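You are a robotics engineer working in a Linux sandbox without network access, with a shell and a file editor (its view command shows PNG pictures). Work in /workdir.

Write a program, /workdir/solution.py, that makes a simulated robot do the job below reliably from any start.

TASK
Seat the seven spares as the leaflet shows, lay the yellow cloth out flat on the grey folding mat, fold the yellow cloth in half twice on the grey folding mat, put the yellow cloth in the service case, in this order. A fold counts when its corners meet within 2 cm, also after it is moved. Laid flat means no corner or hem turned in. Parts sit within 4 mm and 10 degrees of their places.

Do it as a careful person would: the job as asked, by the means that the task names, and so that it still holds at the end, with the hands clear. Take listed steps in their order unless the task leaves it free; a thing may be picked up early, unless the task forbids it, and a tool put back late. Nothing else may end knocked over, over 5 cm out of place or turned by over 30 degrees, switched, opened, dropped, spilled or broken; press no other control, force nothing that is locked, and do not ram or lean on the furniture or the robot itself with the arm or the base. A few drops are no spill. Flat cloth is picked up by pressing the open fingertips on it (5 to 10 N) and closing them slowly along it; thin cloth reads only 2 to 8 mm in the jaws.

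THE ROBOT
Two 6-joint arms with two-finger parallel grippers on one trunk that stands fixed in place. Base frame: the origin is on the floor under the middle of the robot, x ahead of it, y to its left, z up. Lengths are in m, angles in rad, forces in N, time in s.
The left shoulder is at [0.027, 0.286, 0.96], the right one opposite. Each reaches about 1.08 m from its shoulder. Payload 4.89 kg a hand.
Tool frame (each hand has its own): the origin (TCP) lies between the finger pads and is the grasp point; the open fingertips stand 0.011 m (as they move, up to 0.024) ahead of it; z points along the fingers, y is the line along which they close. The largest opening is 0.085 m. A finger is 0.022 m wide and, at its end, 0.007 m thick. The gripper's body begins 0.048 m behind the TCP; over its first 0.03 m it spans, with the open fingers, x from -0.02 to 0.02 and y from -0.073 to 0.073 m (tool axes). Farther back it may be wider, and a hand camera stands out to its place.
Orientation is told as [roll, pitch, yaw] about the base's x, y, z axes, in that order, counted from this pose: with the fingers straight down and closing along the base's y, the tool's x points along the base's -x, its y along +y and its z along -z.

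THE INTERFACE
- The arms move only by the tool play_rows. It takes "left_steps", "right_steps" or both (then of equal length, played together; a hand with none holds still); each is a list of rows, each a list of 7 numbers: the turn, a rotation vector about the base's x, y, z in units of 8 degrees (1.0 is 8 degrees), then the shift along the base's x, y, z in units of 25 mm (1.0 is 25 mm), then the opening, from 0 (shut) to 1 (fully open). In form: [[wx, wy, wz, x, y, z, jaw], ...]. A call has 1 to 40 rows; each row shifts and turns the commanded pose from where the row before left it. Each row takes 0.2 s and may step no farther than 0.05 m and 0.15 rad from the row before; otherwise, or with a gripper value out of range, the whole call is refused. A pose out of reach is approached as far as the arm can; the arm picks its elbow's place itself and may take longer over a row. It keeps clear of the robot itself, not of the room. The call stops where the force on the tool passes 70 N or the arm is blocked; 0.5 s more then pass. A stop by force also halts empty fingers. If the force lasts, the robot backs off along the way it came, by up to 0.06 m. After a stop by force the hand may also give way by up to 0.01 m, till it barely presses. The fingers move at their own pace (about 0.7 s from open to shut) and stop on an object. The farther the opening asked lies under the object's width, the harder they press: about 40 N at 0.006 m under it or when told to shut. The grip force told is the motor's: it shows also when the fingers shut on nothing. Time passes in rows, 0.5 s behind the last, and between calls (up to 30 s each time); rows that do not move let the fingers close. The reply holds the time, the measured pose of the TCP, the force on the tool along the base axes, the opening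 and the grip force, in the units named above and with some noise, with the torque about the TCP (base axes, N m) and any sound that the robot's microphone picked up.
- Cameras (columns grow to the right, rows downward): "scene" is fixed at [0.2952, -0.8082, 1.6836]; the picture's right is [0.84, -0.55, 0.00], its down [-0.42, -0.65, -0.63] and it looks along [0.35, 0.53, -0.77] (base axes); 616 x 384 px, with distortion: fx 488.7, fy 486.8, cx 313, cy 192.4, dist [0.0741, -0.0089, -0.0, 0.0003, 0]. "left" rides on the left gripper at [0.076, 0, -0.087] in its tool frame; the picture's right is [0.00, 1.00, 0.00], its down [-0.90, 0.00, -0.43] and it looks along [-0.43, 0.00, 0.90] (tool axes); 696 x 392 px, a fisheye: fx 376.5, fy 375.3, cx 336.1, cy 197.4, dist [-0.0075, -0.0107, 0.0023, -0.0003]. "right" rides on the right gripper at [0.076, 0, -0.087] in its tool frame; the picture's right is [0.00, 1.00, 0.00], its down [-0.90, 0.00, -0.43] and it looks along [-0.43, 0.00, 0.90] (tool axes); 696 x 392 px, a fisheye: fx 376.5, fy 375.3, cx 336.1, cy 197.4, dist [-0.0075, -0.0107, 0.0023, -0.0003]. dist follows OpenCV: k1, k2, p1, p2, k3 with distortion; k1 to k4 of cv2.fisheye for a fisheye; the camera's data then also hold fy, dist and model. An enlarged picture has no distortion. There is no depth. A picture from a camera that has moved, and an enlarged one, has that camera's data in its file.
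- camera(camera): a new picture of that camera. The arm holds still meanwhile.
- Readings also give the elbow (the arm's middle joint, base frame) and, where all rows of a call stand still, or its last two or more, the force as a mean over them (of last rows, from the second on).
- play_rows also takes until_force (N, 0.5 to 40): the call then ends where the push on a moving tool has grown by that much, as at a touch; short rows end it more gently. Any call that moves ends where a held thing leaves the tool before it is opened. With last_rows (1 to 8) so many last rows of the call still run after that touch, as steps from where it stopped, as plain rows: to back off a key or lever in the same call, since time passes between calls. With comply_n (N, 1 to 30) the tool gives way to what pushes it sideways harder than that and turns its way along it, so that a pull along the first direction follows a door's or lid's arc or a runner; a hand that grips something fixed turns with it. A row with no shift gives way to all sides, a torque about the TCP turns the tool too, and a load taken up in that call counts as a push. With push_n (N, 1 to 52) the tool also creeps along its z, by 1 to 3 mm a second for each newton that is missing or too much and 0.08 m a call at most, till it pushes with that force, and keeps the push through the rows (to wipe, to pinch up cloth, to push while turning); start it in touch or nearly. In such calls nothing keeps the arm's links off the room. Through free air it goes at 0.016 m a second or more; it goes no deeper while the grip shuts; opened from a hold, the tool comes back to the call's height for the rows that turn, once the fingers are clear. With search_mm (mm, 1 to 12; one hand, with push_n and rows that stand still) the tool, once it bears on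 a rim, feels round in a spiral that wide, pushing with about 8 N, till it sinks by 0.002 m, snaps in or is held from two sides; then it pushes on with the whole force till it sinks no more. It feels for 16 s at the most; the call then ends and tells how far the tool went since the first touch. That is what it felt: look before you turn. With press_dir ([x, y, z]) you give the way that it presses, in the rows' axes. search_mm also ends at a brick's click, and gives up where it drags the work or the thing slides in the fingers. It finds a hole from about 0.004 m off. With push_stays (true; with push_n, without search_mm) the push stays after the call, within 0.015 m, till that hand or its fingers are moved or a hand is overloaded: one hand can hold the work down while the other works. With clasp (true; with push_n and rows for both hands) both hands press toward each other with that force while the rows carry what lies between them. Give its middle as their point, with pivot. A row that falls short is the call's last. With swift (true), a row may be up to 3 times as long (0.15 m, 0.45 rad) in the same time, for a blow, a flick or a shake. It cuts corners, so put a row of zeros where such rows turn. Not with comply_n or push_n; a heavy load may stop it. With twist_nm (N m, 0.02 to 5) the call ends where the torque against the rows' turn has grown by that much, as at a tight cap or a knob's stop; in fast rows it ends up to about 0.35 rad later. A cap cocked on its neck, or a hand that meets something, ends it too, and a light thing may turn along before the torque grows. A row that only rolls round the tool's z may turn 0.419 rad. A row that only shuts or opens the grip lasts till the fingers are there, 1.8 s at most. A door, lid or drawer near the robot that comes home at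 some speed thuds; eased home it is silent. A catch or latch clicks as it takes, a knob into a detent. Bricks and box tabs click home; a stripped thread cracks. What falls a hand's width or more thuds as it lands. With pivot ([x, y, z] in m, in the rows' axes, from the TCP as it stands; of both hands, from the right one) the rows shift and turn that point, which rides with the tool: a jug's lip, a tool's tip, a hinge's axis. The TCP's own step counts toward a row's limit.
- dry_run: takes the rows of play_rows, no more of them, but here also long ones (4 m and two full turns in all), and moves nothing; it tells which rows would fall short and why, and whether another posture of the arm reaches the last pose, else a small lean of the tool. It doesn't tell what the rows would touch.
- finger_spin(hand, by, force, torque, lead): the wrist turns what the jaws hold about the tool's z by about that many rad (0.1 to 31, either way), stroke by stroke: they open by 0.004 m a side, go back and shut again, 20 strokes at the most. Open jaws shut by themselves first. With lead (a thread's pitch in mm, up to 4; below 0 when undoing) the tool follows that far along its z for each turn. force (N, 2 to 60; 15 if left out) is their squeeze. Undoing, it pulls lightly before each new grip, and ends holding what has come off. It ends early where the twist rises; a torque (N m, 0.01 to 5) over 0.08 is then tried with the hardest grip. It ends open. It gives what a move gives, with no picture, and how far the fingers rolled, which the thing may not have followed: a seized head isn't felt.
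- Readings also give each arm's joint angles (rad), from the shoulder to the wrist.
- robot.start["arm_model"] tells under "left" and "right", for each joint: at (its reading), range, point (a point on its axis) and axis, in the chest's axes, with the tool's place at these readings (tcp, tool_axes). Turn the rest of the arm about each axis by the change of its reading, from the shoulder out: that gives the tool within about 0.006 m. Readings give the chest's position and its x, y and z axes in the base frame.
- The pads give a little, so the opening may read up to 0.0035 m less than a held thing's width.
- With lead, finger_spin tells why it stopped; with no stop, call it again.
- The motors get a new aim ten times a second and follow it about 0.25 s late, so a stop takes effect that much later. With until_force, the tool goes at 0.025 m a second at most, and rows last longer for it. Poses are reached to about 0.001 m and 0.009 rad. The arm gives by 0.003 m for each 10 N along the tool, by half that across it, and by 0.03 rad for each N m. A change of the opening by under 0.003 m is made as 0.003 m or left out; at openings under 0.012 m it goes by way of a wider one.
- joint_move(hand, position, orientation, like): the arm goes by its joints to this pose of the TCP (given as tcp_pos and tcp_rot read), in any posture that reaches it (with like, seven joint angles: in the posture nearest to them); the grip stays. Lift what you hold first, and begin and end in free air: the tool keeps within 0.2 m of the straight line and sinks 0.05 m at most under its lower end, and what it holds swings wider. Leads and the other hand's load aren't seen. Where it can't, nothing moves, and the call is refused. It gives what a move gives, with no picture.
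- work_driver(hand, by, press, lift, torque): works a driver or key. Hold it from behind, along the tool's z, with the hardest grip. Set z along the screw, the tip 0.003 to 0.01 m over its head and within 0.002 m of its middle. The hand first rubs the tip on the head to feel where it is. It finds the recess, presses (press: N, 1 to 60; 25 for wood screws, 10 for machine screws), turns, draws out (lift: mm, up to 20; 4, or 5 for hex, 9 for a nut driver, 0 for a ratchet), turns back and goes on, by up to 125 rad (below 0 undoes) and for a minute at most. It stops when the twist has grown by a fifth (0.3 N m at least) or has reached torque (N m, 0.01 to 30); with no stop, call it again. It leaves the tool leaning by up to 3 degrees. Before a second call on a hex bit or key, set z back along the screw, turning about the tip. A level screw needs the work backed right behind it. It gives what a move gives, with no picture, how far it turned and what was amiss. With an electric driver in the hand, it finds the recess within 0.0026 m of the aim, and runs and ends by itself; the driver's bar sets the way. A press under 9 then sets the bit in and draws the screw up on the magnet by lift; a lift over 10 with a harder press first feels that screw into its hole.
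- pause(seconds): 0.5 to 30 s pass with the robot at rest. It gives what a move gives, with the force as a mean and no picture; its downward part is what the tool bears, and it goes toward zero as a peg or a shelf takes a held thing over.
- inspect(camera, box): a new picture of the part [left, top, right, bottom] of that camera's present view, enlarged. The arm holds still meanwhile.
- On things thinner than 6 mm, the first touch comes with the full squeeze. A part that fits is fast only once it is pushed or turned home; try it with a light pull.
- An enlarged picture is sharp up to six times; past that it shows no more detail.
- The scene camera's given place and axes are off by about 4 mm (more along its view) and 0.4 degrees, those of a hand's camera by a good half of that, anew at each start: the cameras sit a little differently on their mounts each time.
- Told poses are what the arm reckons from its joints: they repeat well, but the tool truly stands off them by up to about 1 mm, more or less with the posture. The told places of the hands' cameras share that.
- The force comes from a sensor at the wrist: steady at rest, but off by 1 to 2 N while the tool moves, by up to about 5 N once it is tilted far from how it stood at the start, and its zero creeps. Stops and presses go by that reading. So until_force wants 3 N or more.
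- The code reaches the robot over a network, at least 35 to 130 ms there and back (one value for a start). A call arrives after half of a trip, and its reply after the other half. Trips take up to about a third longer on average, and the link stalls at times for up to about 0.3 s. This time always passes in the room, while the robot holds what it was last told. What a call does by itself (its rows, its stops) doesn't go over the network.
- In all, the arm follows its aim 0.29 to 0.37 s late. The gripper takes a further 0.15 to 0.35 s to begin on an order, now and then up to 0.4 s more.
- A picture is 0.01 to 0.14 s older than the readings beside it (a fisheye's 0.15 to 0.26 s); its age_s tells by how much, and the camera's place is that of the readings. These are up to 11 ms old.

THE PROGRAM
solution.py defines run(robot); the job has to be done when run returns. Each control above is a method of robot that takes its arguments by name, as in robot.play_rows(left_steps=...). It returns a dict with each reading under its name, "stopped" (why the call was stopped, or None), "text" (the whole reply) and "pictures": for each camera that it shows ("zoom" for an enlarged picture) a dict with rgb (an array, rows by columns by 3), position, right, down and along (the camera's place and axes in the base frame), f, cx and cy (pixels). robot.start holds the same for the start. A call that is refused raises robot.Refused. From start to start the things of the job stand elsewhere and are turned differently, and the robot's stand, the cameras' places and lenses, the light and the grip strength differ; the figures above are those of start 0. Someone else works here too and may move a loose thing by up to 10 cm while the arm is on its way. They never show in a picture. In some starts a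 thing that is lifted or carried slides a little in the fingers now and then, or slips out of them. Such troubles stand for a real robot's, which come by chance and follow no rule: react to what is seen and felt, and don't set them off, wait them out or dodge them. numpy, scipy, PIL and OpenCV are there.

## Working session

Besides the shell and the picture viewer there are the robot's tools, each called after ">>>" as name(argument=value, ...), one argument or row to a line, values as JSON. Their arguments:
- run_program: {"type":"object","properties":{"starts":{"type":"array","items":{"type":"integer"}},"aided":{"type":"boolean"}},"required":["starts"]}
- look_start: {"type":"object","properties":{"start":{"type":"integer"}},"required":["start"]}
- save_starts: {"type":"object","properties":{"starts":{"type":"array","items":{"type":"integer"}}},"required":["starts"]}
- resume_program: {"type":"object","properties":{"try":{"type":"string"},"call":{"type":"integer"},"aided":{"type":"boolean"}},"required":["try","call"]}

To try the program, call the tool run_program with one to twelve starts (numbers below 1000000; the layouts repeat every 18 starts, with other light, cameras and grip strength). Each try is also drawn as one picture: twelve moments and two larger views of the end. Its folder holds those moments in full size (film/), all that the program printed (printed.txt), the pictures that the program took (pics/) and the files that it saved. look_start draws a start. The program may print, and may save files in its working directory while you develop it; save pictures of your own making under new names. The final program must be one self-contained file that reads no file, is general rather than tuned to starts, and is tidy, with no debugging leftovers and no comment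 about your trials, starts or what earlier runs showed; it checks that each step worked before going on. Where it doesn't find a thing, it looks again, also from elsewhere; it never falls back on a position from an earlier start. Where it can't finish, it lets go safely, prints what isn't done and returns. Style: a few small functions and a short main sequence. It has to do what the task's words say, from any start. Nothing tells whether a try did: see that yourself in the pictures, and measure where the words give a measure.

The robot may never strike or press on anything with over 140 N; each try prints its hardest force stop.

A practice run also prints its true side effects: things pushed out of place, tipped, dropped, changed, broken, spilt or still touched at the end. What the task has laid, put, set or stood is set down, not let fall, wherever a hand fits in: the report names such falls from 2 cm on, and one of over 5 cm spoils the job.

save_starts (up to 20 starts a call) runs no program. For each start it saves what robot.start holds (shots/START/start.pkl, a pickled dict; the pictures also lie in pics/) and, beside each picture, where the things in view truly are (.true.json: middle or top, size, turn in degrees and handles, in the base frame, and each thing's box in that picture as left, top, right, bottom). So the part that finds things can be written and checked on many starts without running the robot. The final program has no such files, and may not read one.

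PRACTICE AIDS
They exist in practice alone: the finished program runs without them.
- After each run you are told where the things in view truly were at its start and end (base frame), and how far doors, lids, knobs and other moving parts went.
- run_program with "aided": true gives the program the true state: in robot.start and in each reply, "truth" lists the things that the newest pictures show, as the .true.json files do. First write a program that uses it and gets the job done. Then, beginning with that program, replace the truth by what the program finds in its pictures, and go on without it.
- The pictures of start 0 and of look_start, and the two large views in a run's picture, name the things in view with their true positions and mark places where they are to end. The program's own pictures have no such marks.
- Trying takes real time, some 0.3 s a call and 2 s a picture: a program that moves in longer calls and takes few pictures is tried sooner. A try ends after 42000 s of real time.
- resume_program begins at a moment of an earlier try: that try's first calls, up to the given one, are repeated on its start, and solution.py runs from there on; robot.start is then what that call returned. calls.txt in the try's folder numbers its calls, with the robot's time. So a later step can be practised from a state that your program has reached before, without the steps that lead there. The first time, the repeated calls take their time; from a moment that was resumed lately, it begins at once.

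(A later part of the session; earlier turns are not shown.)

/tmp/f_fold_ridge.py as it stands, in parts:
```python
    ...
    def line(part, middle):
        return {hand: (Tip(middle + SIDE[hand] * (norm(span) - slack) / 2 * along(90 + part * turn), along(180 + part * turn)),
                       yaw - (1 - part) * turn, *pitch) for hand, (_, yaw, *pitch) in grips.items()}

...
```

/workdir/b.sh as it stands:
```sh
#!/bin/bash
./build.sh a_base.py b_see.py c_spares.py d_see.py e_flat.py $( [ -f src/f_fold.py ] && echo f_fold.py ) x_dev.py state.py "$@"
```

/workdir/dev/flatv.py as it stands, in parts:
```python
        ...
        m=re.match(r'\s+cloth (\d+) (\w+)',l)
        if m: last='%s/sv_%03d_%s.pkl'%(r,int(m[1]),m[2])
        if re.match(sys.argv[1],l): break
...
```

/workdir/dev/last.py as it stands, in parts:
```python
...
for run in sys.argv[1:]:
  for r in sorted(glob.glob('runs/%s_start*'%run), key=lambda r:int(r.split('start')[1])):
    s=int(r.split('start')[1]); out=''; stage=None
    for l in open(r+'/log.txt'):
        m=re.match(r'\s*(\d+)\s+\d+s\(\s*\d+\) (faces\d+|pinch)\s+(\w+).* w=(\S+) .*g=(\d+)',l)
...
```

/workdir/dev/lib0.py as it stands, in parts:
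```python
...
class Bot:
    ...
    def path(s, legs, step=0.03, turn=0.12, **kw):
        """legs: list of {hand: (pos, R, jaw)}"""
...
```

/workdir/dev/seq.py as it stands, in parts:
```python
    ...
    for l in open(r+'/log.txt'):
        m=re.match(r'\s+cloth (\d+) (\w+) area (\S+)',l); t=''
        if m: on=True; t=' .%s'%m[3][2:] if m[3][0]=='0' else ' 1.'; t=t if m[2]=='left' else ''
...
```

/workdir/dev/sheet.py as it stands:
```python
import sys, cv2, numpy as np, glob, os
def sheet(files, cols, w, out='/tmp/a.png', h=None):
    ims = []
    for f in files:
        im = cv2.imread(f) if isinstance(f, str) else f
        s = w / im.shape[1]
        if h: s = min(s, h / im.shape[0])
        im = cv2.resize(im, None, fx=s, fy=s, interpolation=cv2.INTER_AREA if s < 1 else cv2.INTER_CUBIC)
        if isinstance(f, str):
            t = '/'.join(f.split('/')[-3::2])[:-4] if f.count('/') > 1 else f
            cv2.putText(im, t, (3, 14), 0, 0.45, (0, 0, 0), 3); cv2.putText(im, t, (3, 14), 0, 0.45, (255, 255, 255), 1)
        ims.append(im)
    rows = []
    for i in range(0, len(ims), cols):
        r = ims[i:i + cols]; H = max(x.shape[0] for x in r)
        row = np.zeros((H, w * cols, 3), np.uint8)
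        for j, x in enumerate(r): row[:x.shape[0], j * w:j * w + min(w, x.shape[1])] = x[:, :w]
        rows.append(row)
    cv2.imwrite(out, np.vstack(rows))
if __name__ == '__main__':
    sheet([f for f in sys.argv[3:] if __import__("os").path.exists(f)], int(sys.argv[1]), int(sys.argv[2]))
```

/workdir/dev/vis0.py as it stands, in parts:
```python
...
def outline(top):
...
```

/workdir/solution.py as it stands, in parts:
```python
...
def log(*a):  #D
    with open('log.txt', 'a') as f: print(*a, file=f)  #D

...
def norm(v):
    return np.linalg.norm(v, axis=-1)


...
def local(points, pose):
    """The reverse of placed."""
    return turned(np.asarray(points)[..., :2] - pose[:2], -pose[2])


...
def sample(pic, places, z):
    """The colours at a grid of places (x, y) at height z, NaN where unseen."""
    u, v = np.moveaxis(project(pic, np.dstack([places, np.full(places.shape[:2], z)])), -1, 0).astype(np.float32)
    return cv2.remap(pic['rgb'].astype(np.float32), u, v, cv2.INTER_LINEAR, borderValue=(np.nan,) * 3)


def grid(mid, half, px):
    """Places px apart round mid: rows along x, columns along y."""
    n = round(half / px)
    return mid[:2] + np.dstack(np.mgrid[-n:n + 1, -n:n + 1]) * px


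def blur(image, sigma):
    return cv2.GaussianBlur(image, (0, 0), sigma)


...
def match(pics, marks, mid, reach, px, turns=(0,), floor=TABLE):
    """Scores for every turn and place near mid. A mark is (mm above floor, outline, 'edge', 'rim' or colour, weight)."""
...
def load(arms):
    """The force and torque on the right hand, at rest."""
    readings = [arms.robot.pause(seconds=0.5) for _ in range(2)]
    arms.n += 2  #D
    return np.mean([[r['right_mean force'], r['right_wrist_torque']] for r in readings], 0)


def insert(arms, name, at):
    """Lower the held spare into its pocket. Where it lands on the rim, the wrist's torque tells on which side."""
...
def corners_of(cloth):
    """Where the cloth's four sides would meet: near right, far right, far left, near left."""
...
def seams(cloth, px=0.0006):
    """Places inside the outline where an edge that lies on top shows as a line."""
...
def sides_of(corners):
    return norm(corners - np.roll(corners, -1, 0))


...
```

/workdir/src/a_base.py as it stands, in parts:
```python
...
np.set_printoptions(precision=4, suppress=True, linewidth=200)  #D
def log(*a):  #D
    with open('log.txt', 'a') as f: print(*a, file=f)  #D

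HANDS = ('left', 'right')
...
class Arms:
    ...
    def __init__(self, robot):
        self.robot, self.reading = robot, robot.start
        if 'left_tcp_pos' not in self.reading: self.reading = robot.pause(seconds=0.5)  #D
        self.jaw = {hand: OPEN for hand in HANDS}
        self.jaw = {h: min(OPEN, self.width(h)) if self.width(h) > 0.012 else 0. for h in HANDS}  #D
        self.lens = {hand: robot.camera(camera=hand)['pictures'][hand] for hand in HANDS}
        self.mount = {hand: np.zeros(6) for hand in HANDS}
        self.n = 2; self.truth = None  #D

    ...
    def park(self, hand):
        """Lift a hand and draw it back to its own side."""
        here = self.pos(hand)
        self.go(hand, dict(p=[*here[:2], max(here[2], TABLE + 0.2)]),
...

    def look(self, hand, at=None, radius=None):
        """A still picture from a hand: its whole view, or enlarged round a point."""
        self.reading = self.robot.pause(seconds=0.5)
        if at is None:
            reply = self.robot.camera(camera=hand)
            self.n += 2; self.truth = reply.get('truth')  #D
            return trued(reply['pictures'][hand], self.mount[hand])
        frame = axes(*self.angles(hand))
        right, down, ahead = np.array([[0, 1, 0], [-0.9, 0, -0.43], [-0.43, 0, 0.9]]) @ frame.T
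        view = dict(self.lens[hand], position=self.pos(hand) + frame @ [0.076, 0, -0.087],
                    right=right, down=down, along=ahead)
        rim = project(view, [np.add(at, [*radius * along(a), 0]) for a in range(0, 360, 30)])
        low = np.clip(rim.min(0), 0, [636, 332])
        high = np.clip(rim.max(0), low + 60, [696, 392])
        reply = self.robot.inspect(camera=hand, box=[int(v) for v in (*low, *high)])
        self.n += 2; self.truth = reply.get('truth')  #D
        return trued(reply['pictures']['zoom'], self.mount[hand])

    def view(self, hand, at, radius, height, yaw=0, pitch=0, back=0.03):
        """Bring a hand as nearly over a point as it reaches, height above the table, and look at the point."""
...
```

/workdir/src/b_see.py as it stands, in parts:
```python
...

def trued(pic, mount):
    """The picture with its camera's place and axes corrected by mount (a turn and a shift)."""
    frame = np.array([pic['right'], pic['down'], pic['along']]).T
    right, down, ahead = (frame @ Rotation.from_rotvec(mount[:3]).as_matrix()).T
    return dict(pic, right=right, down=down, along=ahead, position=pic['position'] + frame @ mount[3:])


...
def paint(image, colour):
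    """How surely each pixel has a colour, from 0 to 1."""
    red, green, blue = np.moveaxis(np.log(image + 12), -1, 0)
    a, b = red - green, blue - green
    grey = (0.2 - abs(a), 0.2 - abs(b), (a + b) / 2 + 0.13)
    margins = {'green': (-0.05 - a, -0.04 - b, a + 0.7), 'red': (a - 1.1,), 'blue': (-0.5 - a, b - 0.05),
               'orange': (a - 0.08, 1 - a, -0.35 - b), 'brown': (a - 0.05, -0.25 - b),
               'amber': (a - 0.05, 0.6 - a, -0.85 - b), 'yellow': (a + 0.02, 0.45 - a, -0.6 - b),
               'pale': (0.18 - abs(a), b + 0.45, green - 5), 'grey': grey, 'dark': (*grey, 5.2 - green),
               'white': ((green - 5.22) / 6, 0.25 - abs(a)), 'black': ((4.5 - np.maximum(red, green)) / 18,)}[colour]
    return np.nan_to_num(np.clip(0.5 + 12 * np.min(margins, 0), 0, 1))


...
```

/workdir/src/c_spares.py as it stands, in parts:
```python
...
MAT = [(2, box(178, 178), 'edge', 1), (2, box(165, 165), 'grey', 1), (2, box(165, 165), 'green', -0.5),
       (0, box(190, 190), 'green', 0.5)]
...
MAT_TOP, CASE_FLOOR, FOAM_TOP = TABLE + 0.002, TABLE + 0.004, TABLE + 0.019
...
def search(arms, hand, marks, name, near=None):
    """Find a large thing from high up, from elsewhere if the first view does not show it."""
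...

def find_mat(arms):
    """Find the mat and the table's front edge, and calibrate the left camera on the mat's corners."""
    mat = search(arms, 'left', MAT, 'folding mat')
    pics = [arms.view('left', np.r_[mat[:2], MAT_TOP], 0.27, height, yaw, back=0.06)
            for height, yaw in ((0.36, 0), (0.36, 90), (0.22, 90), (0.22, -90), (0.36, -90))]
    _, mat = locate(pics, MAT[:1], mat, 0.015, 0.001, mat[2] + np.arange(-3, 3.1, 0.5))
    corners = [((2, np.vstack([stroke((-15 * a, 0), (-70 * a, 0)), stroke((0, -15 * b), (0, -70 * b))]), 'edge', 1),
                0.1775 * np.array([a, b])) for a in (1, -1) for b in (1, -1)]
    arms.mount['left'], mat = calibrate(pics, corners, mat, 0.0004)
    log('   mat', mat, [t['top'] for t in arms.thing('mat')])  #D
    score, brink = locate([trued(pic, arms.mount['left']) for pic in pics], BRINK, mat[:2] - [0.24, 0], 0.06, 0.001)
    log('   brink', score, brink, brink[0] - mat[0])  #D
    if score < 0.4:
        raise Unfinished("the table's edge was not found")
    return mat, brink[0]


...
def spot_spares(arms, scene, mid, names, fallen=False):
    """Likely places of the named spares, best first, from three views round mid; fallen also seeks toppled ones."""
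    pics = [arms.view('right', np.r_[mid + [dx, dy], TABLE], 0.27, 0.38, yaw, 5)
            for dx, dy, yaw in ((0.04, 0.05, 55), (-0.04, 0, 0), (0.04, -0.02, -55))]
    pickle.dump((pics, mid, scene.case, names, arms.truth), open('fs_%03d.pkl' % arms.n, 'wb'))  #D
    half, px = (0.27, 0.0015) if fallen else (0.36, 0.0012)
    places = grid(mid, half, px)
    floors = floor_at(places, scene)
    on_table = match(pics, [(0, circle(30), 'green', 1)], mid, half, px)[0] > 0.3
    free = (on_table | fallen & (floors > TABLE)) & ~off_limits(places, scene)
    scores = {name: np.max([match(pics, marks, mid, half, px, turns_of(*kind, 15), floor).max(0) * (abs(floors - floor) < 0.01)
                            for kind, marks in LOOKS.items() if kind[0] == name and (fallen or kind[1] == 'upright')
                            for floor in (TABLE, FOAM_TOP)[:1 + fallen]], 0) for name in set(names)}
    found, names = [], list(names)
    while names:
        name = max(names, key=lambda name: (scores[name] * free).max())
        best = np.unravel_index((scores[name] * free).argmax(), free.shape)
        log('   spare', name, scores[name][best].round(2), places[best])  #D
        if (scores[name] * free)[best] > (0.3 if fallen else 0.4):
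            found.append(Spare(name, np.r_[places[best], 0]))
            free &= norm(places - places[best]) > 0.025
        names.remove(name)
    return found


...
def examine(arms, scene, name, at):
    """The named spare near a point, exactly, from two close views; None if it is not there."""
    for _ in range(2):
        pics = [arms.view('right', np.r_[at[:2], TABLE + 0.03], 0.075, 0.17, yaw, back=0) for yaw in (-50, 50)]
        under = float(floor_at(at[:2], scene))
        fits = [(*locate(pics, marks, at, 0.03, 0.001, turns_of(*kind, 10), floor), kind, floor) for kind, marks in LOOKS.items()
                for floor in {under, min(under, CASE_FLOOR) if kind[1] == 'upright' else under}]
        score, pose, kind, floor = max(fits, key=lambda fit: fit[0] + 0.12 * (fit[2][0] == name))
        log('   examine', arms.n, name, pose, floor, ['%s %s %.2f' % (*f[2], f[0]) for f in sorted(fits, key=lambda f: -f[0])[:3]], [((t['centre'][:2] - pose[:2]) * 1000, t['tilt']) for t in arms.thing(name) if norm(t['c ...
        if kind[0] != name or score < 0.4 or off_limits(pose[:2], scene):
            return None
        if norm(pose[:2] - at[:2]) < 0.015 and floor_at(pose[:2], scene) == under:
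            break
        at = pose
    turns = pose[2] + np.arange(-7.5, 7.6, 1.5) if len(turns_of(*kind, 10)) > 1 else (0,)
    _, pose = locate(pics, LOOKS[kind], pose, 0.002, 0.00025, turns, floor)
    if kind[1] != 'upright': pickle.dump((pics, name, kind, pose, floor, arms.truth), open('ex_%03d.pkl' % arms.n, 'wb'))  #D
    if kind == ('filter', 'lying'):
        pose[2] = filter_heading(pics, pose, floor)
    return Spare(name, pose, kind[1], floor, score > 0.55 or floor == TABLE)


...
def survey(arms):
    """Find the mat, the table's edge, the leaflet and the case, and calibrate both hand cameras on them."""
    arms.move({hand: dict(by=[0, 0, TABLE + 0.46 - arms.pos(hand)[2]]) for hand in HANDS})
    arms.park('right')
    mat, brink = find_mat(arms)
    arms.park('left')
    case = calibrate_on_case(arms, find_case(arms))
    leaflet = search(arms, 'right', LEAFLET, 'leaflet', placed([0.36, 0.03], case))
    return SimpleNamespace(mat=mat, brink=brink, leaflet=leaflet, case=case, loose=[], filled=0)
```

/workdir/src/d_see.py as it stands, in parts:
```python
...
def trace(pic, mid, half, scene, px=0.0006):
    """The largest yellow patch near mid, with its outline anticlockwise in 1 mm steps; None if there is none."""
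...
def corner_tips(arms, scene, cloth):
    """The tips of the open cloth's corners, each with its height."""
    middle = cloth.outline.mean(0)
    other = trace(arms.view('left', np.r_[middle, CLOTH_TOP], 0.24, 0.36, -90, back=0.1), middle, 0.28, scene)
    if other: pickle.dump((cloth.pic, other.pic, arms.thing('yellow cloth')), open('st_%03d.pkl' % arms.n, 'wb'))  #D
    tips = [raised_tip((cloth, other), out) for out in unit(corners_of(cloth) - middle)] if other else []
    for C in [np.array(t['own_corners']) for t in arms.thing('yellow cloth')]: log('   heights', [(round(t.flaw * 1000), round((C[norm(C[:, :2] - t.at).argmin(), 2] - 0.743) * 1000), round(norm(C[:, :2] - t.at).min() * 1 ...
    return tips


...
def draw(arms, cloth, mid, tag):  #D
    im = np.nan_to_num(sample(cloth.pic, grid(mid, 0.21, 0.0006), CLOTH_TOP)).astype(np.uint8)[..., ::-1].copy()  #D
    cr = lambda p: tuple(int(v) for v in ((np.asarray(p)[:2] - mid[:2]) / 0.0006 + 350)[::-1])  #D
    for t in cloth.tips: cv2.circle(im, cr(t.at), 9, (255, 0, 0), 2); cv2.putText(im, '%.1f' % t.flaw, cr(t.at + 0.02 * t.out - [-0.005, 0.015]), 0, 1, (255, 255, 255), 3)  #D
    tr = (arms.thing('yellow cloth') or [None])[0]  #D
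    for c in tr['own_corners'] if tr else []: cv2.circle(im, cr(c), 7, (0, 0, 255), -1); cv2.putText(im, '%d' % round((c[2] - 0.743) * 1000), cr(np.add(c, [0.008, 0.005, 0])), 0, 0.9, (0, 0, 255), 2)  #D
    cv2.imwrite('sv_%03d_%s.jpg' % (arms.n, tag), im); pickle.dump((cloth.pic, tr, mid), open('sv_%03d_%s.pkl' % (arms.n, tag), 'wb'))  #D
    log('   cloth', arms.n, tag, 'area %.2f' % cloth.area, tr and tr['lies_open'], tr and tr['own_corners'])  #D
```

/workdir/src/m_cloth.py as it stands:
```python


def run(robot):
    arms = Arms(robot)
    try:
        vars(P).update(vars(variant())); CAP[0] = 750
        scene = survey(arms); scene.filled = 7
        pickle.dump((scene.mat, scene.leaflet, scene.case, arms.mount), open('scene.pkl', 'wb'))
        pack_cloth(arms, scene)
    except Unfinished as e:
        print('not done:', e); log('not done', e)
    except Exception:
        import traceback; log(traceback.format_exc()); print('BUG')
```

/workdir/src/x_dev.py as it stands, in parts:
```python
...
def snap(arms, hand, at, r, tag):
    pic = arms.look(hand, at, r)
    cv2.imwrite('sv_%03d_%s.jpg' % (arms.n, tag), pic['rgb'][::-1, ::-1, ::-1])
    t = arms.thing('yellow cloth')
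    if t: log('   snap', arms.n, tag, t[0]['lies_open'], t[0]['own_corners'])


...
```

```bash
cd /workdir && cat > dev/cast2.py <<'E'
import sys,glob,pickle,re
sys.path.insert(0,'.')
import numpy as np, cv2
from solution import *
from multiprocessing import Pool
def job(r):
    s=int(r.split('start')[1]); out=[]
    try: mat,leaf,case,_=pickle.load(open(r+'/scene.pkl','rb'))
    except Exception: return out
    for hand in 'left','right':
        fs=sorted(glob.glob(r+'/sv_*_%s.pkl'%hand)); 
        greys=[];ys=[];os_=[]
        for f in fs[::2][:12]+fs[-1:]:
            pic,tr,mid=pickle.load(open(f,'rb'))
            pl=grid(np.array(mid),0.28,0.0015); im=blur(sample(pic,pl,0.744),0.6)
            R,G,B=np.moveaxis(np.log(im+12),-1,0); a,b=R-G,B-G
            ok=~np.isnan(a)
            onmat=(abs(local(pl,np.array(mat))).max(-1)<0.17)&ok
            ye=ok&(b<-0.6)&(a>-0.2)&(pl[...,1]>mat[1]-0.17)&(pl[...,0]<mat[0]+0.17)
            ye=cv2.erode(np.uint8(ye),np.ones((5,5)))>0
            gr=onmat&(cv2.dilate(np.uint8(b<-0.5),np.ones((11,11)))==0)
            orange=ok&(abs(local(pl,np.array(case))-[-0.059,0]).max(-1)<0.1)&(b<-0.5)
            if gr.sum()>2000: greys.append((np.median(a[gr]),np.median(b[gr])))
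            if ye.sum()>1000: ys.append((np.percentile(a[ye],0.5),np.percentile(a[ye],99.5)))
            if orange.sum()>1000 and tr and min(c[1] for c in tr['own_corners'])>mat[1]-0.17: os_.append((np.percentile(a[orange],1),np.percentile(a[orange],50)))
        if greys and ys:
            g=np.array(greys); off=np.median(g[:,0])+0.064
            out.append((s,hand,*np.median(g,0),*np.ptp(g,axis=0),np.min(ys,0)[0]-off,np.max(ys,0)[1]-off,*(np.min(os_,0)-off if os_ else (np.nan,np.nan))))
    return out
seen={}
for r in sorted(glob.glob('runs/*_start*'), key=lambda r:len(glob.glob(r+'/sv_*_left.pkl'))): seen[r.split('start')[1]]=r
rows=sum(Pool(8).map(job,list(seen.values())),[])
A=np.array([r[2:] for r in rows]); print(len(rows),'mat a, b, ptp a, b, cloth amin, amax, orange a1, a50')
for q in 0,2,10,50,90,98,100: print(q,np.nanpercentile(A,q,axis=0).round(2))
E
python3 dev/cast2.py; nproc
```

```text
196 mat a, b, ptp a, b, cloth amin, amax, orange a1, a50
0 [-0.19 -0.11  0.    0.   -0.06  0.23  0.17  0.31]
2 [-0.15 -0.09  0.    0.   -0.03  0.26  0.21  0.4 ]
10 [-0.12 -0.07  0.    0.    0.03  0.27  0.29  0.46]
50 [-0.06 -0.02  0.    0.    0.09  0.31  0.45  0.56]
90 [-0.01  0.04  0.01  0.    0.12  0.38  0.55  0.67]
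98 [0.   0.07 0.01 0.01 0.14 0.42 0.6  0.7 ]
100 [0.03 0.07 0.02 0.01 0.16 0.44 0.62 0.75]
2
```

```bash
cd /workdir && cat > dev/cast3.py <<'E'
import sys,glob,pickle,re
sys.path.insert(0,'.')
import numpy as np, cv2
from solution import *
from multiprocessing import Pool
def job(r):
    s=int(r.split('start')[1]); out=[]
    try: mat,leaf,case,_=pickle.load(open(r+'/scene.pkl','rb'))
    except Exception: return out
    for hand in 'left','right':
        fs=sorted(glob.glob(r+'/sv_*_%s.pkl'%hand)); tint=None
        for f in fs[::2][:8]+fs[-3:]:
            pic,tr,mid=pickle.load(open(f,'rb'))
            if tint is None:
                c=sample(pic,grid(np.array(mat),0.15,0.005),0.742).reshape(-1,3); c=c[c[:,2]>0.7*c[:,1]]
                if len(c)<300: continue
                g=np.median(c,0); tint=g[1]/g*[0.93,1,0.985]
            pic=dict(pic,rgb=pic['rgb']*tint)
            pl=grid(np.array(mid),0.28,0.0015); im=blur(sample(pic,pl,0.744),0.6)
            R,G,B=np.moveaxis(np.log(im+12),-1,0); a,b=R-G,B-G
            ok=~np.isnan(a)
            ye=ok&(b<-0.6)&(a>-0.2)&(pl[...,1]>mat[1]-0.17)&(pl[...,0]<mat[0]+0.17)
            ye=cv2.erode(np.uint8(ye),np.ones((3,3)))>0
            orange=ok&(abs(local(pl,np.array(case))-[-0.059,0]).max(-1)<0.1)&(b<-0.4)
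            if not(tr and min(c[1] for c in tr['own_corners'])>mat[1]-0.17): orange[:]=False
            out.append((np.c_[a[ye],b[ye]][::5],np.c_[a[orange],b[orange]],f))
    return out
seen={}
for r in sorted(glob.glob('runs/*_start*'), key=lambda r:len(glob.glob(r+'/sv_*_left.pkl'))): seen[r.split('start')[1]]=r
rows=sum(Pool(2).map(job,list(seen.values())),[])
im=np.zeros((800,700,3))
for k,ch in (0,1),(1,2):
    X=np.vstack([r[k] for r in rows]); H=np.histogram2d(-X[:,1],X[:,0],bins=(800,700),range=((0.2,2.2),(-0.3,1.1)))[0]; im[...,ch]=np.clip(np.log1p(blur(H,1.5)*3)*45,0,255)
im=im.astype(np.uint8)
P_=lambda a,b:(int((a+0.3)*500),int((-b-0.2)*400))
for a in np.arange(-0.2,1.1,0.2): cv2.line(im,P_(a,-0.2),P_(a,-2.2),(70,70,70)); cv2.putText(im,'%.1f'%a,P_(a,-0.25),0,0.5,(255,255,255))
for b in np.arange(-0.4,-2.2,-0.2): cv2.line(im,P_(-0.3,b),P_(1.1,b),(70,70,70)); cv2.putText(im,'%.1f'%b,P_(-0.3,b),0,0.5,(255,255,255))
cv2.line(im,P_(0.06,-0.2),P_(0.66,-2.2),(255,255,255))
cv2.imwrite('/tmp/a.png',im)
bad=sorted([(np.mean((r[1][:,0]<-0.3*r[1][:,1])&(r[1][:,1]<-0.6)),np.mean((r[1][:,0]<0.45)&(r[1][:,1]<-0.6)),r[2]) for r in rows if len(r[1])>500])[::-1]
for b in bad[:8]: print(b)
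print(sorted([(round(b[1],2),b[2][5:-4]) for b in bad])[::-1][:15])
E
python3 dev/cast3.py
```

```text
(np.float64(0.13346929526399276), np.float64(0.687060956265579), 'runs/128_start112/sv_101_left.pkl')
(np.float64(0.04736609119079239), np.float64(0.6737494466578132), 'runs/128_start112/sv_200_left.pkl')
(np.float64(0.04736609119079239), np.float64(0.6737494466578132), 'runs/128_start112/sv_200_left.pkl')
(np.float64(0.004949170679507758), np.float64(0.027554842161583736), 'runs/133_start142/sv_385_left.pkl')
(np.float64(0.003352801211334631), np.float64(0.7549210469392169), 'runs/128_start112/sv_237_left.pkl')
(np.float64(0.003352801211334631), np.float64(0.7549210469392169), 'runs/128_start112/sv_237_left.pkl')
(np.float64(0.0025583626479053407), np.float64(0.005862914401449739), 'runs/144_start158/sv_424_left.pkl')
(np.float64(0.0010757314974182443), np.float64(0.0010757314974182443), 'runs/128_start122/sv_241_left.pkl')
[(np.float64(0.75), '128_start112/sv_237_left'), (np.float64(0.75), '128_start112/sv_237_left'), (np.float64(0.69), '128_start112/sv_214_left'), (np.float64(0.69), '128_start112/sv_101_left'), (np.float64(0.67), '128_start112/sv_200_left'), (np.float64(0.67), '128_start112/sv_200_left'), (np.float64(0.67), '128_start111/sv_352_left'), (np.float64(0.67), '087_start54/sv_320_left'), (np.float64(0.67), '087_start54/sv_320_left'), (np.float64(0.67), '087_start54/sv_303_left'), (np.float64(0.65), '081_start37/sv_239_left'), (np.float64(0.64), '128_start112/sv_155_left'), (np.float64(0.61), '087_start54/sv_291_left'), (np.float64(0.59), '128_start111/sv_329_left'), (np.float64(0.58), '133_start153/sv_504_left')]
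```

View /tmp/a.png

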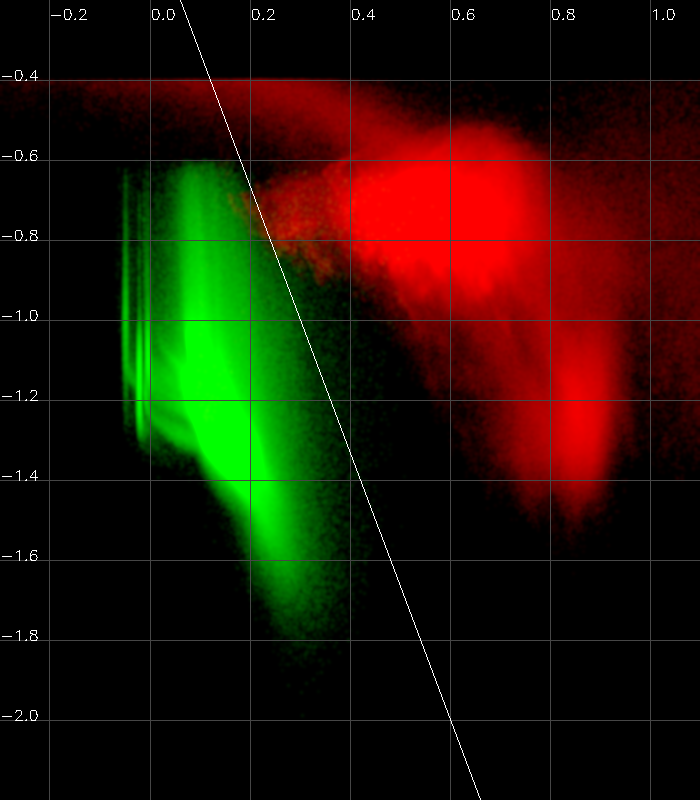

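```bash
cd /workdir && rm -rf /tmp/src_bak_0900 && cp -r src /tmp/src_bak_0900 && python3 - <<'E'
import re
def sub(f,a,b,n=1):
    s=open('src/'+f).read(); assert s.count(a)>=1,(f,a); open('src/'+f,'w').write(s.replace(a,b) if n==0 else s.replace(a,b,n))
sub('b_see.py',"'yellow': (a + 0.02, 0.45 - a, -0.6 - b)","'yellow': (a + 0.12, -0.04 - a - b / 3, -0.6 - b)")
sub('b_see.py','''def trued(pic, mount):
    """The picture with its camera's place and axes corrected by mount (a turn and a shift)."""''','''def trued(pic, mount, tint=1):
    """The picture with its camera's place and axes corrected by mount (a turn and a shift), and its colours by tint."""''')
sub('b_see.py',"return dict(pic, right=right, down=down, along=ahead, position=pic['position'] + frame @ mount[3:])","return dict(pic, rgb=pic['rgb'] * np.float32(tint), right=right, down=down, along=ahead, position=pic['position'] + frame @ mount[3:])")
sub('a_base.py',"        self.mount = {hand: np.zeros(6) for hand in HANDS}\n","        self.mount, self.tint = dict.fromkeys(HANDS, np.zeros(6)), dict.fromkeys(HANDS, 1)\n")
sub('a_base.py',"self.mount[hand])","self.mount[hand], self.tint[hand])",0)
sub('c_spares.py','''def find_mat(arms):''','''def balance(arms, hand, mat):
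    """Take out a camera's colour cast, so that the mat shows in its bluish grey."""
    pic = arms.view(hand, np.r_[mat[:2], MAT_TOP], 0.2, 0.36, back=0.06)
    grey = np.nanmedian(sample(pic, grid(mat, 0.14, 0.005), MAT_TOP), (0, 1))
    arms.tint[hand] *= grey[1] / grey * [0.93, 1, 0.985]
    log('   tint', hand, arms.tint[hand])  #D


def find_mat(arms):''')
sub('c_spares.py',"""    mat = search(arms, 'left', MAT, 'folding mat')
""","""    mat = search(arms, 'left', MAT, 'folding mat')
    balance(arms, 'left', mat)
""")
sub('c_spares.py',"""    arms.park('left')
    case =""","""    arms.park('left')
    balance(arms, 'right', mat)
    case =""")
sub('x_dev.py',"pic['rgb'][::-1, ::-1, ::-1])","pic['rgb'][::-1, ::-1, ::-1].clip(0, 255).astype(np.uint8))")
sub('d_see.py',"CLOTH_TOP)).astype(np.uint8)[..., ::-1].copy()  #D","CLOTH_TOP)).clip(0, 255).astype(np.uint8)[..., ::-1].copy()  #D")
sub('d_see.py',"pickle.dump((cloth.pic, tr, mid), open","pickle.dump((small(cloth.pic), tr, mid), open")
sub('d_see.py',"pickle.dump((cloth.pic, other.pic, arms","pickle.dump((small(cloth.pic), small(other.pic), arms")
sub('f_fold.py',"pickle.dump((cloth.pic, other.pic, arms","pickle.dump((small(cloth.pic), small(other.pic), arms")
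sub('c_spares.py',"pickle.dump((pics, mid,","pickle.dump((list(map(small, pics)), mid,")
sub('c_spares.py',"pickle.dump((pics, name,","pickle.dump((list(map(small, pics)), name,")
sub('a_base.py',"def log(*a):  #D","def small(p): return dict(p, rgb=p['rgb'].round().clip(0, 255).astype(np.uint8))  #D\ndef log(*a):  #D")
E
grep -n "astype" src/b_see.py; df -h /workdir | tail -1; du -sh runs; ./b.sh x_v.py m_cloth.py; cat > dev/tr.py <<'E'
import sys,glob,pickle,re
sys.path.insert(0,'.')
import numpy as np, cv2
from solution import *
import solution; solution.log=lambda *a:None
from dev.sheet import sheet
def tint_of(r,hand,mat):
    for f in sorted(glob.glob(r+'/sv_*_%s.pkl'%hand)):
        pic=pickle.load(open(f,'rb'))[0]
        c=sample(pic,grid(np.array(mat),0.15,0.005),0.742).reshape(-1,3); c=c[c[:,2]>0.7*c[:,1]]
        if len(c)>300: g=np.median(c,0); return g[1]/g*[0.93,1,0.985]
    return 1
if __name__=='__main__':
  ims=[]
  for f in sys.argv[1:]:
    r=f.rsplit('/',1)[0]; mat,leaf,case,_=pickle.load(open(r+'/scene.pkl','rb'))
    pic,tr,mid=pickle.load(open(f,'rb')); pic=trued(pic,np.zeros(6),tint_of(r,f[:-4].split('_')[-1],mat))
    sc=SimpleNamespace(mat=mat,leaflet=leaf,case=case,filled=7)
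    if tr: mid=np.mean(tr['own_corners'],0)[:2]
    c=trace(pic,mid,0.28,sc); mid=c.outline.mean(0)
    im=np.nan_to_num(sample(pic,grid(mid,0.18,0.0008),0.744)).clip(0,255).astype(np.uint8)[...,::-1].copy()
    cv2.polylines(im,[np.int32(((c.outline-mid)/0.0008+225)[:,::-1])],True,(255,0,0),1); cv2.putText(im,f[5:-4]+' %.2f'%c.area,(3,15),0,0.5,(255,255,255),2); ims.append(im)
  sheet(ims,4,450)
E
python3 dev/tr.py runs/144_start144/sv_{112,132,197,380}_left.pkl runs/128_start112/sv_{237,200}_left.pkl runs/128_start111/sv_352_left.pkl runs/133_start153/sv_504_left.pkl $(for s in 145 148 151 160; do ls runs/144_start$s/sv_*t.pkl | tail -1; done)
```

```text
32:    u, v = np.moveaxis(project(pic, np.dstack([places, np.full(places.shape[:2], z)])), -1, 0).astype(np.float32)
33:    return cv2.remap(pic['rgb'].astype(np.float32), u, v, cv2.INTER_LINEAR, borderValue=(np.nan,) * 3)
104:                cells = np.rint(turned(shape[:, :2], turn) / px).astype(int) + pad
/dev/vda        252G   16G   66G  20% /
15G	runs
1731 solution.py
```

View /tmp/a.png

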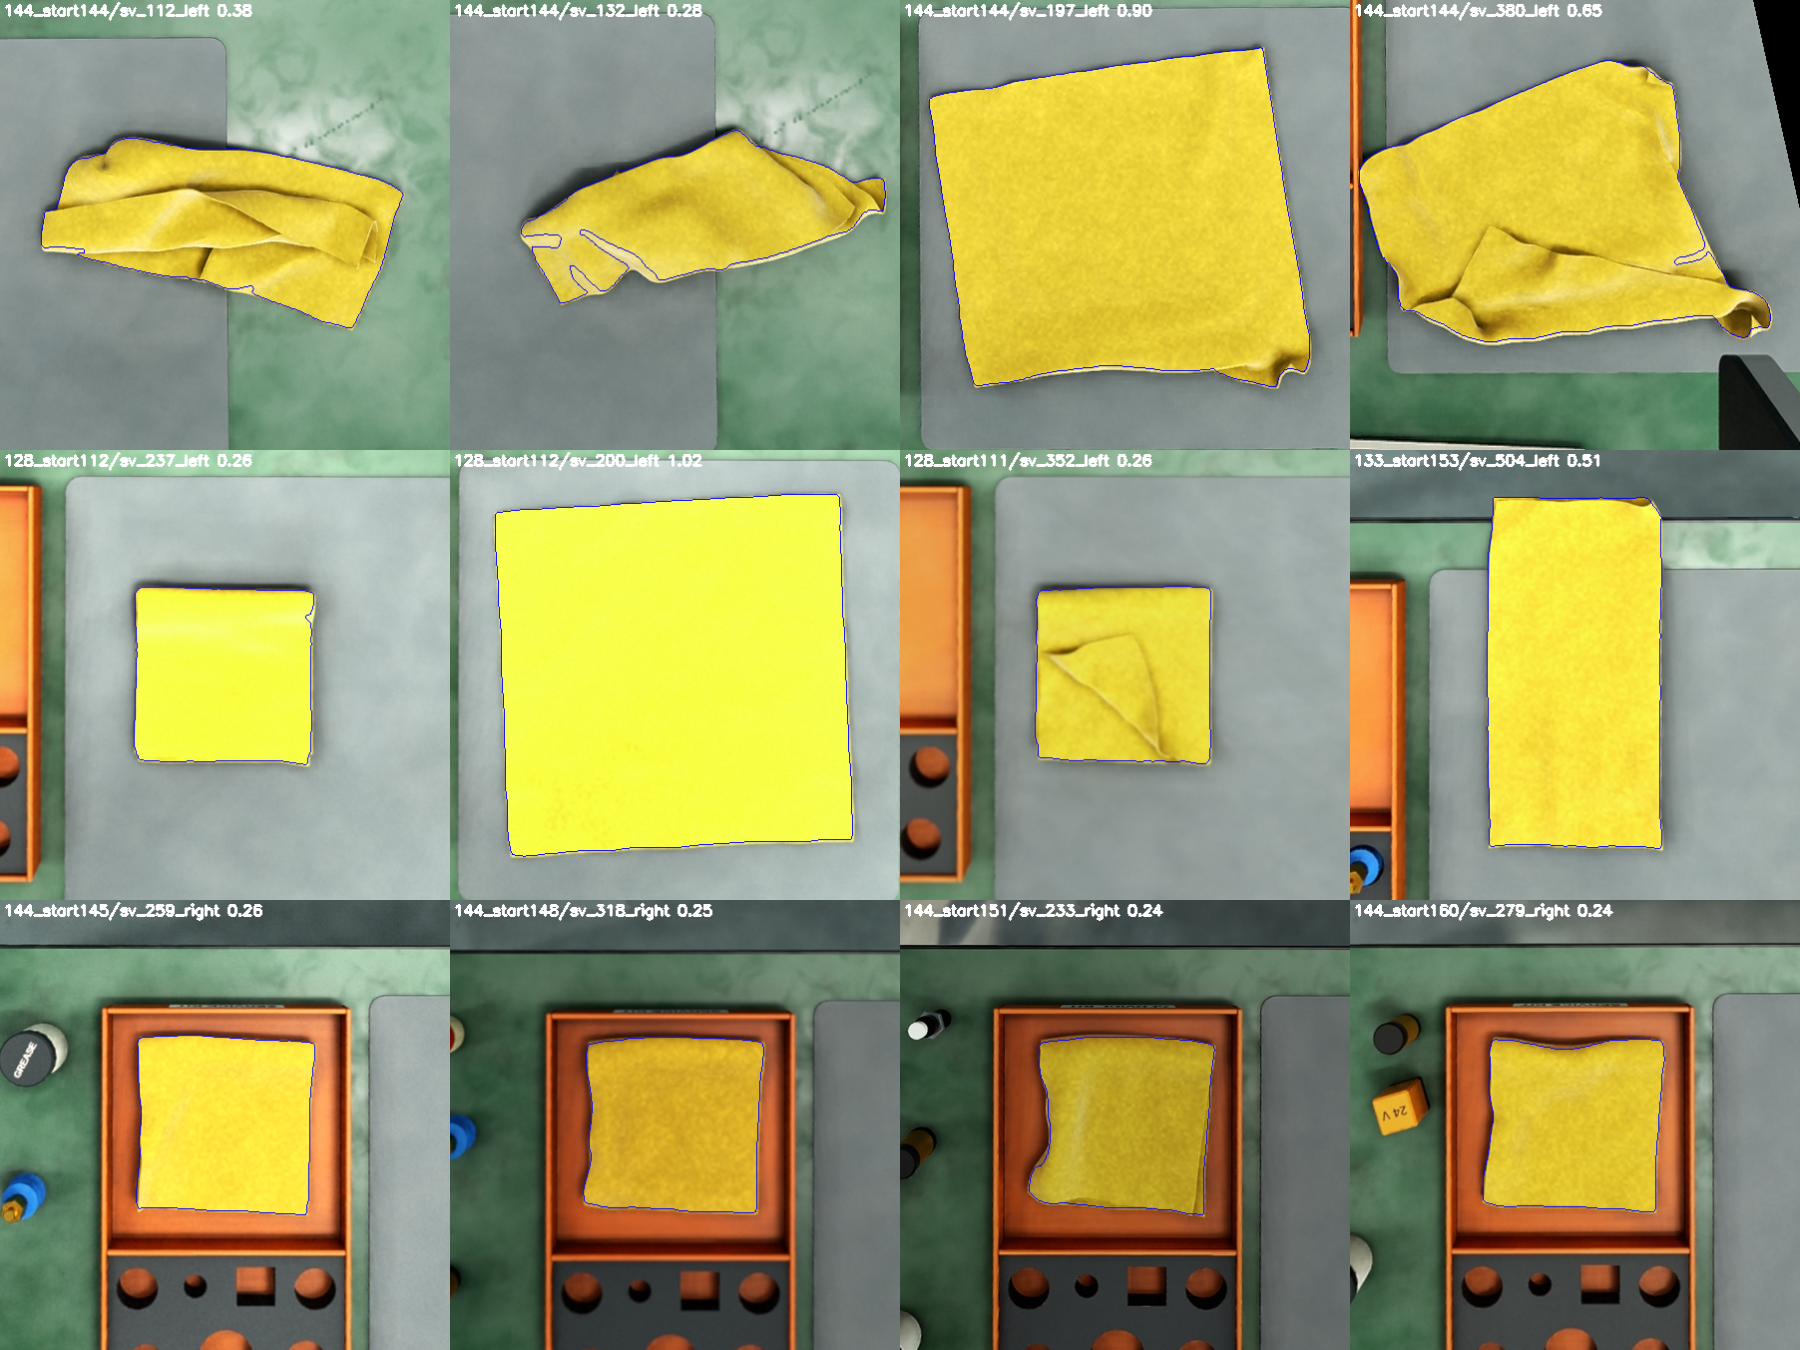

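```bash
cd /workdir && cat > dev/tr2.py <<'E'
import sys,glob,pickle,re
sys.path.insert(0,'.')
import numpy as np, cv2
from solution import *
import solution; solution.log=lambda *a:None
from dev.tr import tint_of
from multiprocessing import Pool
V={'old':lambda a,b:(a+0.02,0.45-a,-0.6-b),'loose':lambda a,b:(a+0.12,0.45-a,-0.6-b),'slant':lambda a,b:(a+0.12,-0.04-a-b/3,-0.6-b),
   's24':lambda a,b:(a+0.12,np.maximum(0.24,-0.04-b/3)-a,-0.6-b),'s24b5':lambda a,b:(a+0.12,np.maximum(0.24,-0.04-b/3)-a,-0.52-b),'s3':lambda a,b:(a+0.12,0.3-a,-0.6-b)}
def job(r):
    out=[]
    try: mat,leaf,case,_=pickle.load(open(r+'/scene.pkl','rb'))
    except Exception: return out
    sc=SimpleNamespace(mat=mat,leaflet=leaf,case=case,filled=7); T={h:tint_of(r,h,mat) for h in HANDS}
    fs=sorted(glob.glob(r+'/sv_*t.pkl'))
    for f in fs[:6:2]+fs[-2:]:
        pic,tr,mid=pickle.load(open(f,'rb')); pic2=trued(pic,np.zeros(6),T[f[:-4].split('_')[-1]]); row=[]
        for k,v in V.items():
            def pt(image,colour):
                red,green,blue=np.moveaxis(np.log(image+12),-1,0); return np.nan_to_num(np.clip(0.5+12*np.min(v(red-green,blue-green),0),0,1))
            solution.paint=pt
            c=trace(pic if k=='old' else pic2,mid,0.22,sc); row.append((len(c.outline),c.area) if c else (0,0))
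        out.append((f,row))
    return out
rs=glob.glob('runs/144_*')+glob.glob('runs/133_*')+glob.glob('runs/128_*')+['runs/087_start54','runs/081_start37']
rows=sum(Pool(2).map(job,rs),[])
L=np.array([[x[0] for x in r[1]] for r in rows]); ex=L-L.min(1,keepdims=True)
print(list(V)); print('mean excess',ex.mean(0).round(1),'>20',(ex>20).sum(0),'>60',(ex>60).sum(0),len(L))
for r,e in zip(rows,ex):
    if e[3:].max()>40: print(r[0][5:],e,[round(x[1],2) for x in r[1]])
E
time python3 dev/tr2.py
```

```text
['old', 'loose', 'slant', 's24', 's24b5', 's3']
mean excess [22.3 10.5  8.7  8.4  4.3  8.2] >20 [23 19 18 17  9 16] >60 [10  9  6  6  3  6] 190
144_start158/sv_051_left.pkl [ 0 61 66 66  0 61] [np.float64(0.19), np.float64(0.19), np.float64(0.19), np.float64(0.19), np.float64(0.19), np.float64(0.19)]
144_start144/sv_051_left.pkl [79  0  0  0 57  0] [np.float64(0.16), np.float64(0.2), np.float64(0.2), np.float64(0.2), np.float64(0.21), np.float64(0.2)]
144_start144/sv_077_right.pkl [65 68 82 94  0 68] [np.float64(0.33), np.float64(0.33), np.float64(0.33), np.float64(0.33), np.float64(0.34), np.float64(0.33)]
144_start144/sv_380_left.pkl [1635   51   40   40    0   41] [np.float64(0.58), np.float64(0.62), np.float64(0.62), np.float64(0.62), np.float64(0.62), np.float64(0.62)]
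133_start127/sv_275_left.pkl [ 0  0  0  0 56  0] [np.float64(0.21), np.float64(0.21), np.float64(0.21), np.float64(0.21), np.float64(0.21), np.float64(0.21)]
133_start127/sv_315_left.pkl [ 60 142 142 142   0 142] [np.float64(0.33), np.float64(0.33), np.float64(0.33), np.float64(0.33), np.float64(0.33), np.float64(0.33)]
133_start139/sv_781_right.pkl [76 77 77 77  0 77] [np.float64(0.4), np.float64(0.4), np.float64(0.4), np.float64(0.4), np.float64(0.4), np.float64(0.4)]
133_start142/sv_286_left.pkl [ 0  6  6  6 62  6] [np.float64(0.33), np.float64(0.33), np.float64(0.33), np.float64(0.33), np.float64(0.34), np.float64(0.33)]
133_start143/sv_803_right.pkl [ 0  1  2  1 60  1] [np.float64(0.41), np.float64(0.41), np.float64(0.41), np.float64(0.41), np.float64(0.42), np.float64(0.41)]
133_start132/sv_246_left.pkl [ 0  0  0  0 73  0] [np.float64(0.23), np.float64(0.23), np.float64(0.23), np.float64(0.23), np.float64(0.23), np.float64(0.23)]
128_start121/sv_092_left.pkl [135 137 137 137   0 137] [np.float64(0.36), np.float64(0.36), np.float64(0.36), np.float64(0.36), np.float64(0.37), np.float64(0.36)]
128_start122/sv_051_left.pkl [ 1 53 57 54  0 53] [np.float64(0.19), np.float64(0.19), np.float64(0.19), np.float64(0.19), np.float64(0.19), np.float64(0.19)]
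128_start111/sv_071_left.pkl [ 0 54 54 54  0 54] [np.float64(0.34), np.float64(0.34), np.float64(0.34), np.float64(0.34), np.float64(0.34), np.float64(0.34)]
128_start109/sv_051_left.pkl [ 0  1  1  1 55  1] [np.float64(0.21), np.float64(0.21), np.float64(0.21), np.float64(0.21), np.float64(0.21), np.float64(0.21)]
128_start115/sv_051_left.pkl [49 52 52 52  0 52] [np.float64(0.31), np.float64(0.31), np.float64(0.31), np.float64(0.31), np.float64(0.31), np.float64(0.31)]
128_start117/sv_100_right.pkl [  0   1   3   1 107   1] [np.float64(0.37), np.float64(0.37), np.float64(0.37), np.float64(0.37), np.float64(0.39), np.float64(0.37)]
087_start54/sv_091_left.pkl [234 224 224 224   0 224] [np.float64(0.35), np.float64(0.35), np.float64(0.35), np.float64(0.35), np.float64(0.37), np.float64(0.35)]
real	1m20.492s
user	2m22.902s
sys	0m9.568s
```

```bash
cd /workdir && cat > dev/f1chk.py <<'E'
import sys,glob,pickle,re
sys.path.insert(0,'.')
import numpy as np, cv2
from solution import *
import solution; solution.log=lambda *a:None
from dev.tr import tint_of
from dev.sheet import sheet
ims=[]
for r in sum([sorted(glob.glob('runs/%s_start*'%x)) for x in sys.argv[1:]],[]):
    try: mat,leaf,case,_=pickle.load(open(r+'/scene.pkl','rb'))
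    except Exception: continue
    sc=SimpleNamespace(mat=mat,leaflet=leaf,case=case,filled=7,brink=mat[0]-0.218); last=None
    for l in open(r+'/log.txt'):
        m=re.match(r'\s+cloth (\d+) (\w+) area',l)
        if m: last='%s/sv_%03d_%s.pkl'%(r,int(m[1]),m[2])
        if l.startswith('FOLD1'):
            pic,tr,mid=pickle.load(open(last,'rb')); c=trace(pic,mid,0.24,sc)
            if not 0.4<c.area<0.7: continue
            C=np.array(tr['own_corners']); g=max(norm(C[1]-C[2]),norm(C[3]-C[0])); g=min(g,max(norm(C[0]-C[1]),norm(C[2]-C[3])))
            cs=corners_of(c); d=[min((round(float(norm(t.at-k))*1000),round(float(t.flaw),1)) for t in c.tips) for k in cs]
            print(last[5:-4],l.split()[1],'gap %d'%(g*1000),d,((sides_of(cs)-[0.276,0.139]*2)*1000).round(),((sc.brink-cs[[0,3],0])*1000).round(),len(seams(c)))
            if l.split()[1]=='None' and g<0.016:
                mid=c.outline.mean(0); im=np.nan_to_num(sample(pic,grid(mid,0.16,0.0006),0.744)).clip(0,255).astype(np.uint8)[:,100:-100,::-1].copy(); cv2.putText(im,last[5:-9],(3,15),0,0.5,(255,255,255),2); ims.append(im)
sheet(ims,6,330)
E
python3 dev/f1chk.py 128 133 144
```

```text
128_start108/sv_197_left 1 gap 10 [(5, 1.0), (9, 1.9), (5, 0.6), (2, 0.8)] [ 5.  1.  4. -0.] [18. 18.] 57
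128_start109/sv_219_left None gap 19 [(9, 2.4), (13, 4.9), (8, 0.8), (3, 0.8)] [12. -1.  1.  2.] [17. 19.] 396
128_start110/sv_201_left 1 gap 8 [(3, 0.6), (2, 0.4), (2, 0.5), (2, 0.8)] [ 3.  1.  2. -1.] [18. 18.] 0
128_start111/sv_329_left 1 gap 16 [(8, 1.7), (12, 3.8), (7, 0.8), (2, 0.8)] [ 4. -2.  2.  2.] [14. 15.] 0
128_start112/sv_214_left 1 gap 5 [(2, 0.7), (5, 1.0), (6, 0.5), (2, 0.6)] [ 3. -1.  0.  0.] [18. 17.] 0
128_start113/sv_182_left 1 gap 8 [(4, 0.8), (4, 0.7), (6, 0.6), (3, 0.6)] [6. 0. 3. 1.] [16. 19.] 0
128_start115/sv_289_left 1 gap 5 [(2, 0.5), (3, 0.7), (2, 0.4), (1, 0.5)] [ 4.  1.  2. -0.] [19. 18.] 0
128_start116/sv_214_left 1 gap 8 [(3, 0.5), (8, 1.6), (7, 0.7), (3, 0.6)] [ 7.  1.  1. -0.] [19. 20.] 0
128_start117/sv_243_left 1 gap 10 [(3, 0.4), (4, 0.3), (6, 0.7), (1, 0.7)] [ 4. -3.  1. -1.] [18. 18.] 0
128_start120/sv_180_left 1 gap 6 [(2, 0.6), (2, 0.4), (3, 0.4), (2, 0.6)] [ 1.  1.  3. -1.] [14. 15.] 0
128_start121/sv_287_left 1 gap 20 [(4, 1.0), (5, 0.6), (6, 0.6), (1, 0.6)] [ 3.  1.  2. -1.] [15. 16.] 48
128_start122/sv_218_left 1 gap 5 [(4, 0.4), (4, 0.9), (1, 0.7), (2, 0.7)] [ 4.  0.  2. -1.] [20. 16.] 0
133_start127/sv_702_left None gap 36 [(9, 2.2), (15, 3.3), (1, 0.5), (3, 2.9)] [ 8. 12.  3. -7.] [22. 16.] 14
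133_start129/sv_529_left None gap 21 [(8, 3.9), (6, 1.8), (3, 0.4), (7, 1.7)] [ 4. -2.  1. -4.] [21. 26.] 838
133_start129/sv_715_left 1 gap 4 [(6, 1.3), (8, 1.1), (2, 0.4), (3, 0.7)] [ 3. -1.  2. -2.] [18. 20.] 0
133_start132/sv_479_left 1 gap 16 [(2, 0.6), (6, 0.6), (3, 0.5), (1, 0.6)] [ 4.  0.  2. -2.] [20. 19.] 0
133_start134/sv_441_left 1 gap 9 [(6, 1.3), (5, 0.5), (6, 0.4), (1, 0.7)] [2. 1. 1. 0.] [17. 18.] 0
133_start134/sv_730_left 1 gap 12 [(3, 0.5), (6, 0.6), (4, 0.6), (4, 0.8)] [ 5.  1.  2. -1.] [20. 20.] 0
133_start136/sv_534_left 1 gap 8 [(5, 0.5), (7, 1.0), (6, 0.4), (2, 0.8)] [ 7. -2. -0.  0.] [20. 17.] 0
133_start137/sv_375_left None gap 15 [(14, 4.5), (2, 0.6), (1, 0.6), (7, 2.6)] [ 9. -2.  4. -2.] [26. 23.] 324
133_start137/sv_694_left None gap 17 [(6, 1.5), (3, 1.0), (11, 1.2), (4, 0.9)] [ 0. -2.  4.  1.] [13. 17.] 40
133_start141/sv_433_left 1 gap 7 [(4, 0.5), (6, 0.8), (4, 0.6), (2, 0.8)] [ 3.  1.  3. -1.] [17. 17.] 0
133_start142/sv_570_left None gap 30 [(10, 3.2), (19, 3.2), (5, 0.6), (4, 0.8)] [ 9.  7.  3. -8.] [18. 13.] 1941
133_start143/sv_737_left 1 gap 13 [(5, 0.7), (5, 0.5), (0, 0.5), (3, 0.6)] [ 2. -0.  6. -1.] [ 7. 12.] 378
133_start146/sv_409_left 1 gap 3 [(3, 0.6), (3, 0.6), (1, 0.6), (2, 0.7)] [4. 1. 3. 0.] [18. 17.] 0
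133_start153/sv_504_left 1 gap 6 [(5, 0.3), (2, 0.3), (1, 0.5), (10, 2.5)] [ 2. -2.  3. -0.] [18. 16.] 295
144_start145/sv_220_left 1 gap 8 [(4, 1.2), (3, 0.6), (1, 0.7), (2, 0.5)] [ 1.  0.  0. -2.] [18. 18.] 0
144_start147/sv_186_left 1 gap 3 [(7, 2.1), (5, 0.5), (2, 0.5), (3, 0.6)] [ 1.  0.  1. -0.] [17. 19.] 0
144_start148/sv_279_left 1 gap 6 [(3, 0.7), (2, 0.4), (1, 0.5), (2, 0.4)] [-0.  0.  6. -1.] [15. 20.] 0
144_start149/sv_250_left 1 gap 26 [(7, 1.5), (9, 0.9), (4, 0.5), (3, 0.7)] [3. 0. 2. 2.] [13. 18.] 0
144_start151/sv_194_left 1 gap 9 [(2, 0.6), (6, 0.7), (0, 0.6), (1, 0.5)] [ 1.  1.  4. -2.] [16. 17.] 0
144_start152/sv_210_left 1 gap 5 [(3, 0.3), (7, 0.5), (3, 0.5), (2, 0.7)] [ 5.  2.  2. -0.] [19. 17.] 0
144_start157/sv_224_left 1 gap 9 [(5, 0.4), (7, 1.2), (5, 0.4), (1, 0.7)] [ 2.  0. -2. -1.] [16. 16.] 0
144_start158/sv_402_left 1 gap 3 [(8, 1.3), (4, 0.4), (3, 0.6), (1, 0.8)] [-1. -0.  2. -0.] [13. 16.] 0
144_start160/sv_240_left 1 gap 4 [(4, 0.4), (7, 1.3), (2, 0.4), (1, 0.5)] [ 3. -1. -0. -0.] [20. 18.] 0
144_start161/sv_360_left None gap 9 [(11, 2.0), (2, 1.0), (3, 0.6), (1, 0.6)] [-2. -0.  2.  1.] [6. 7.] 0
```

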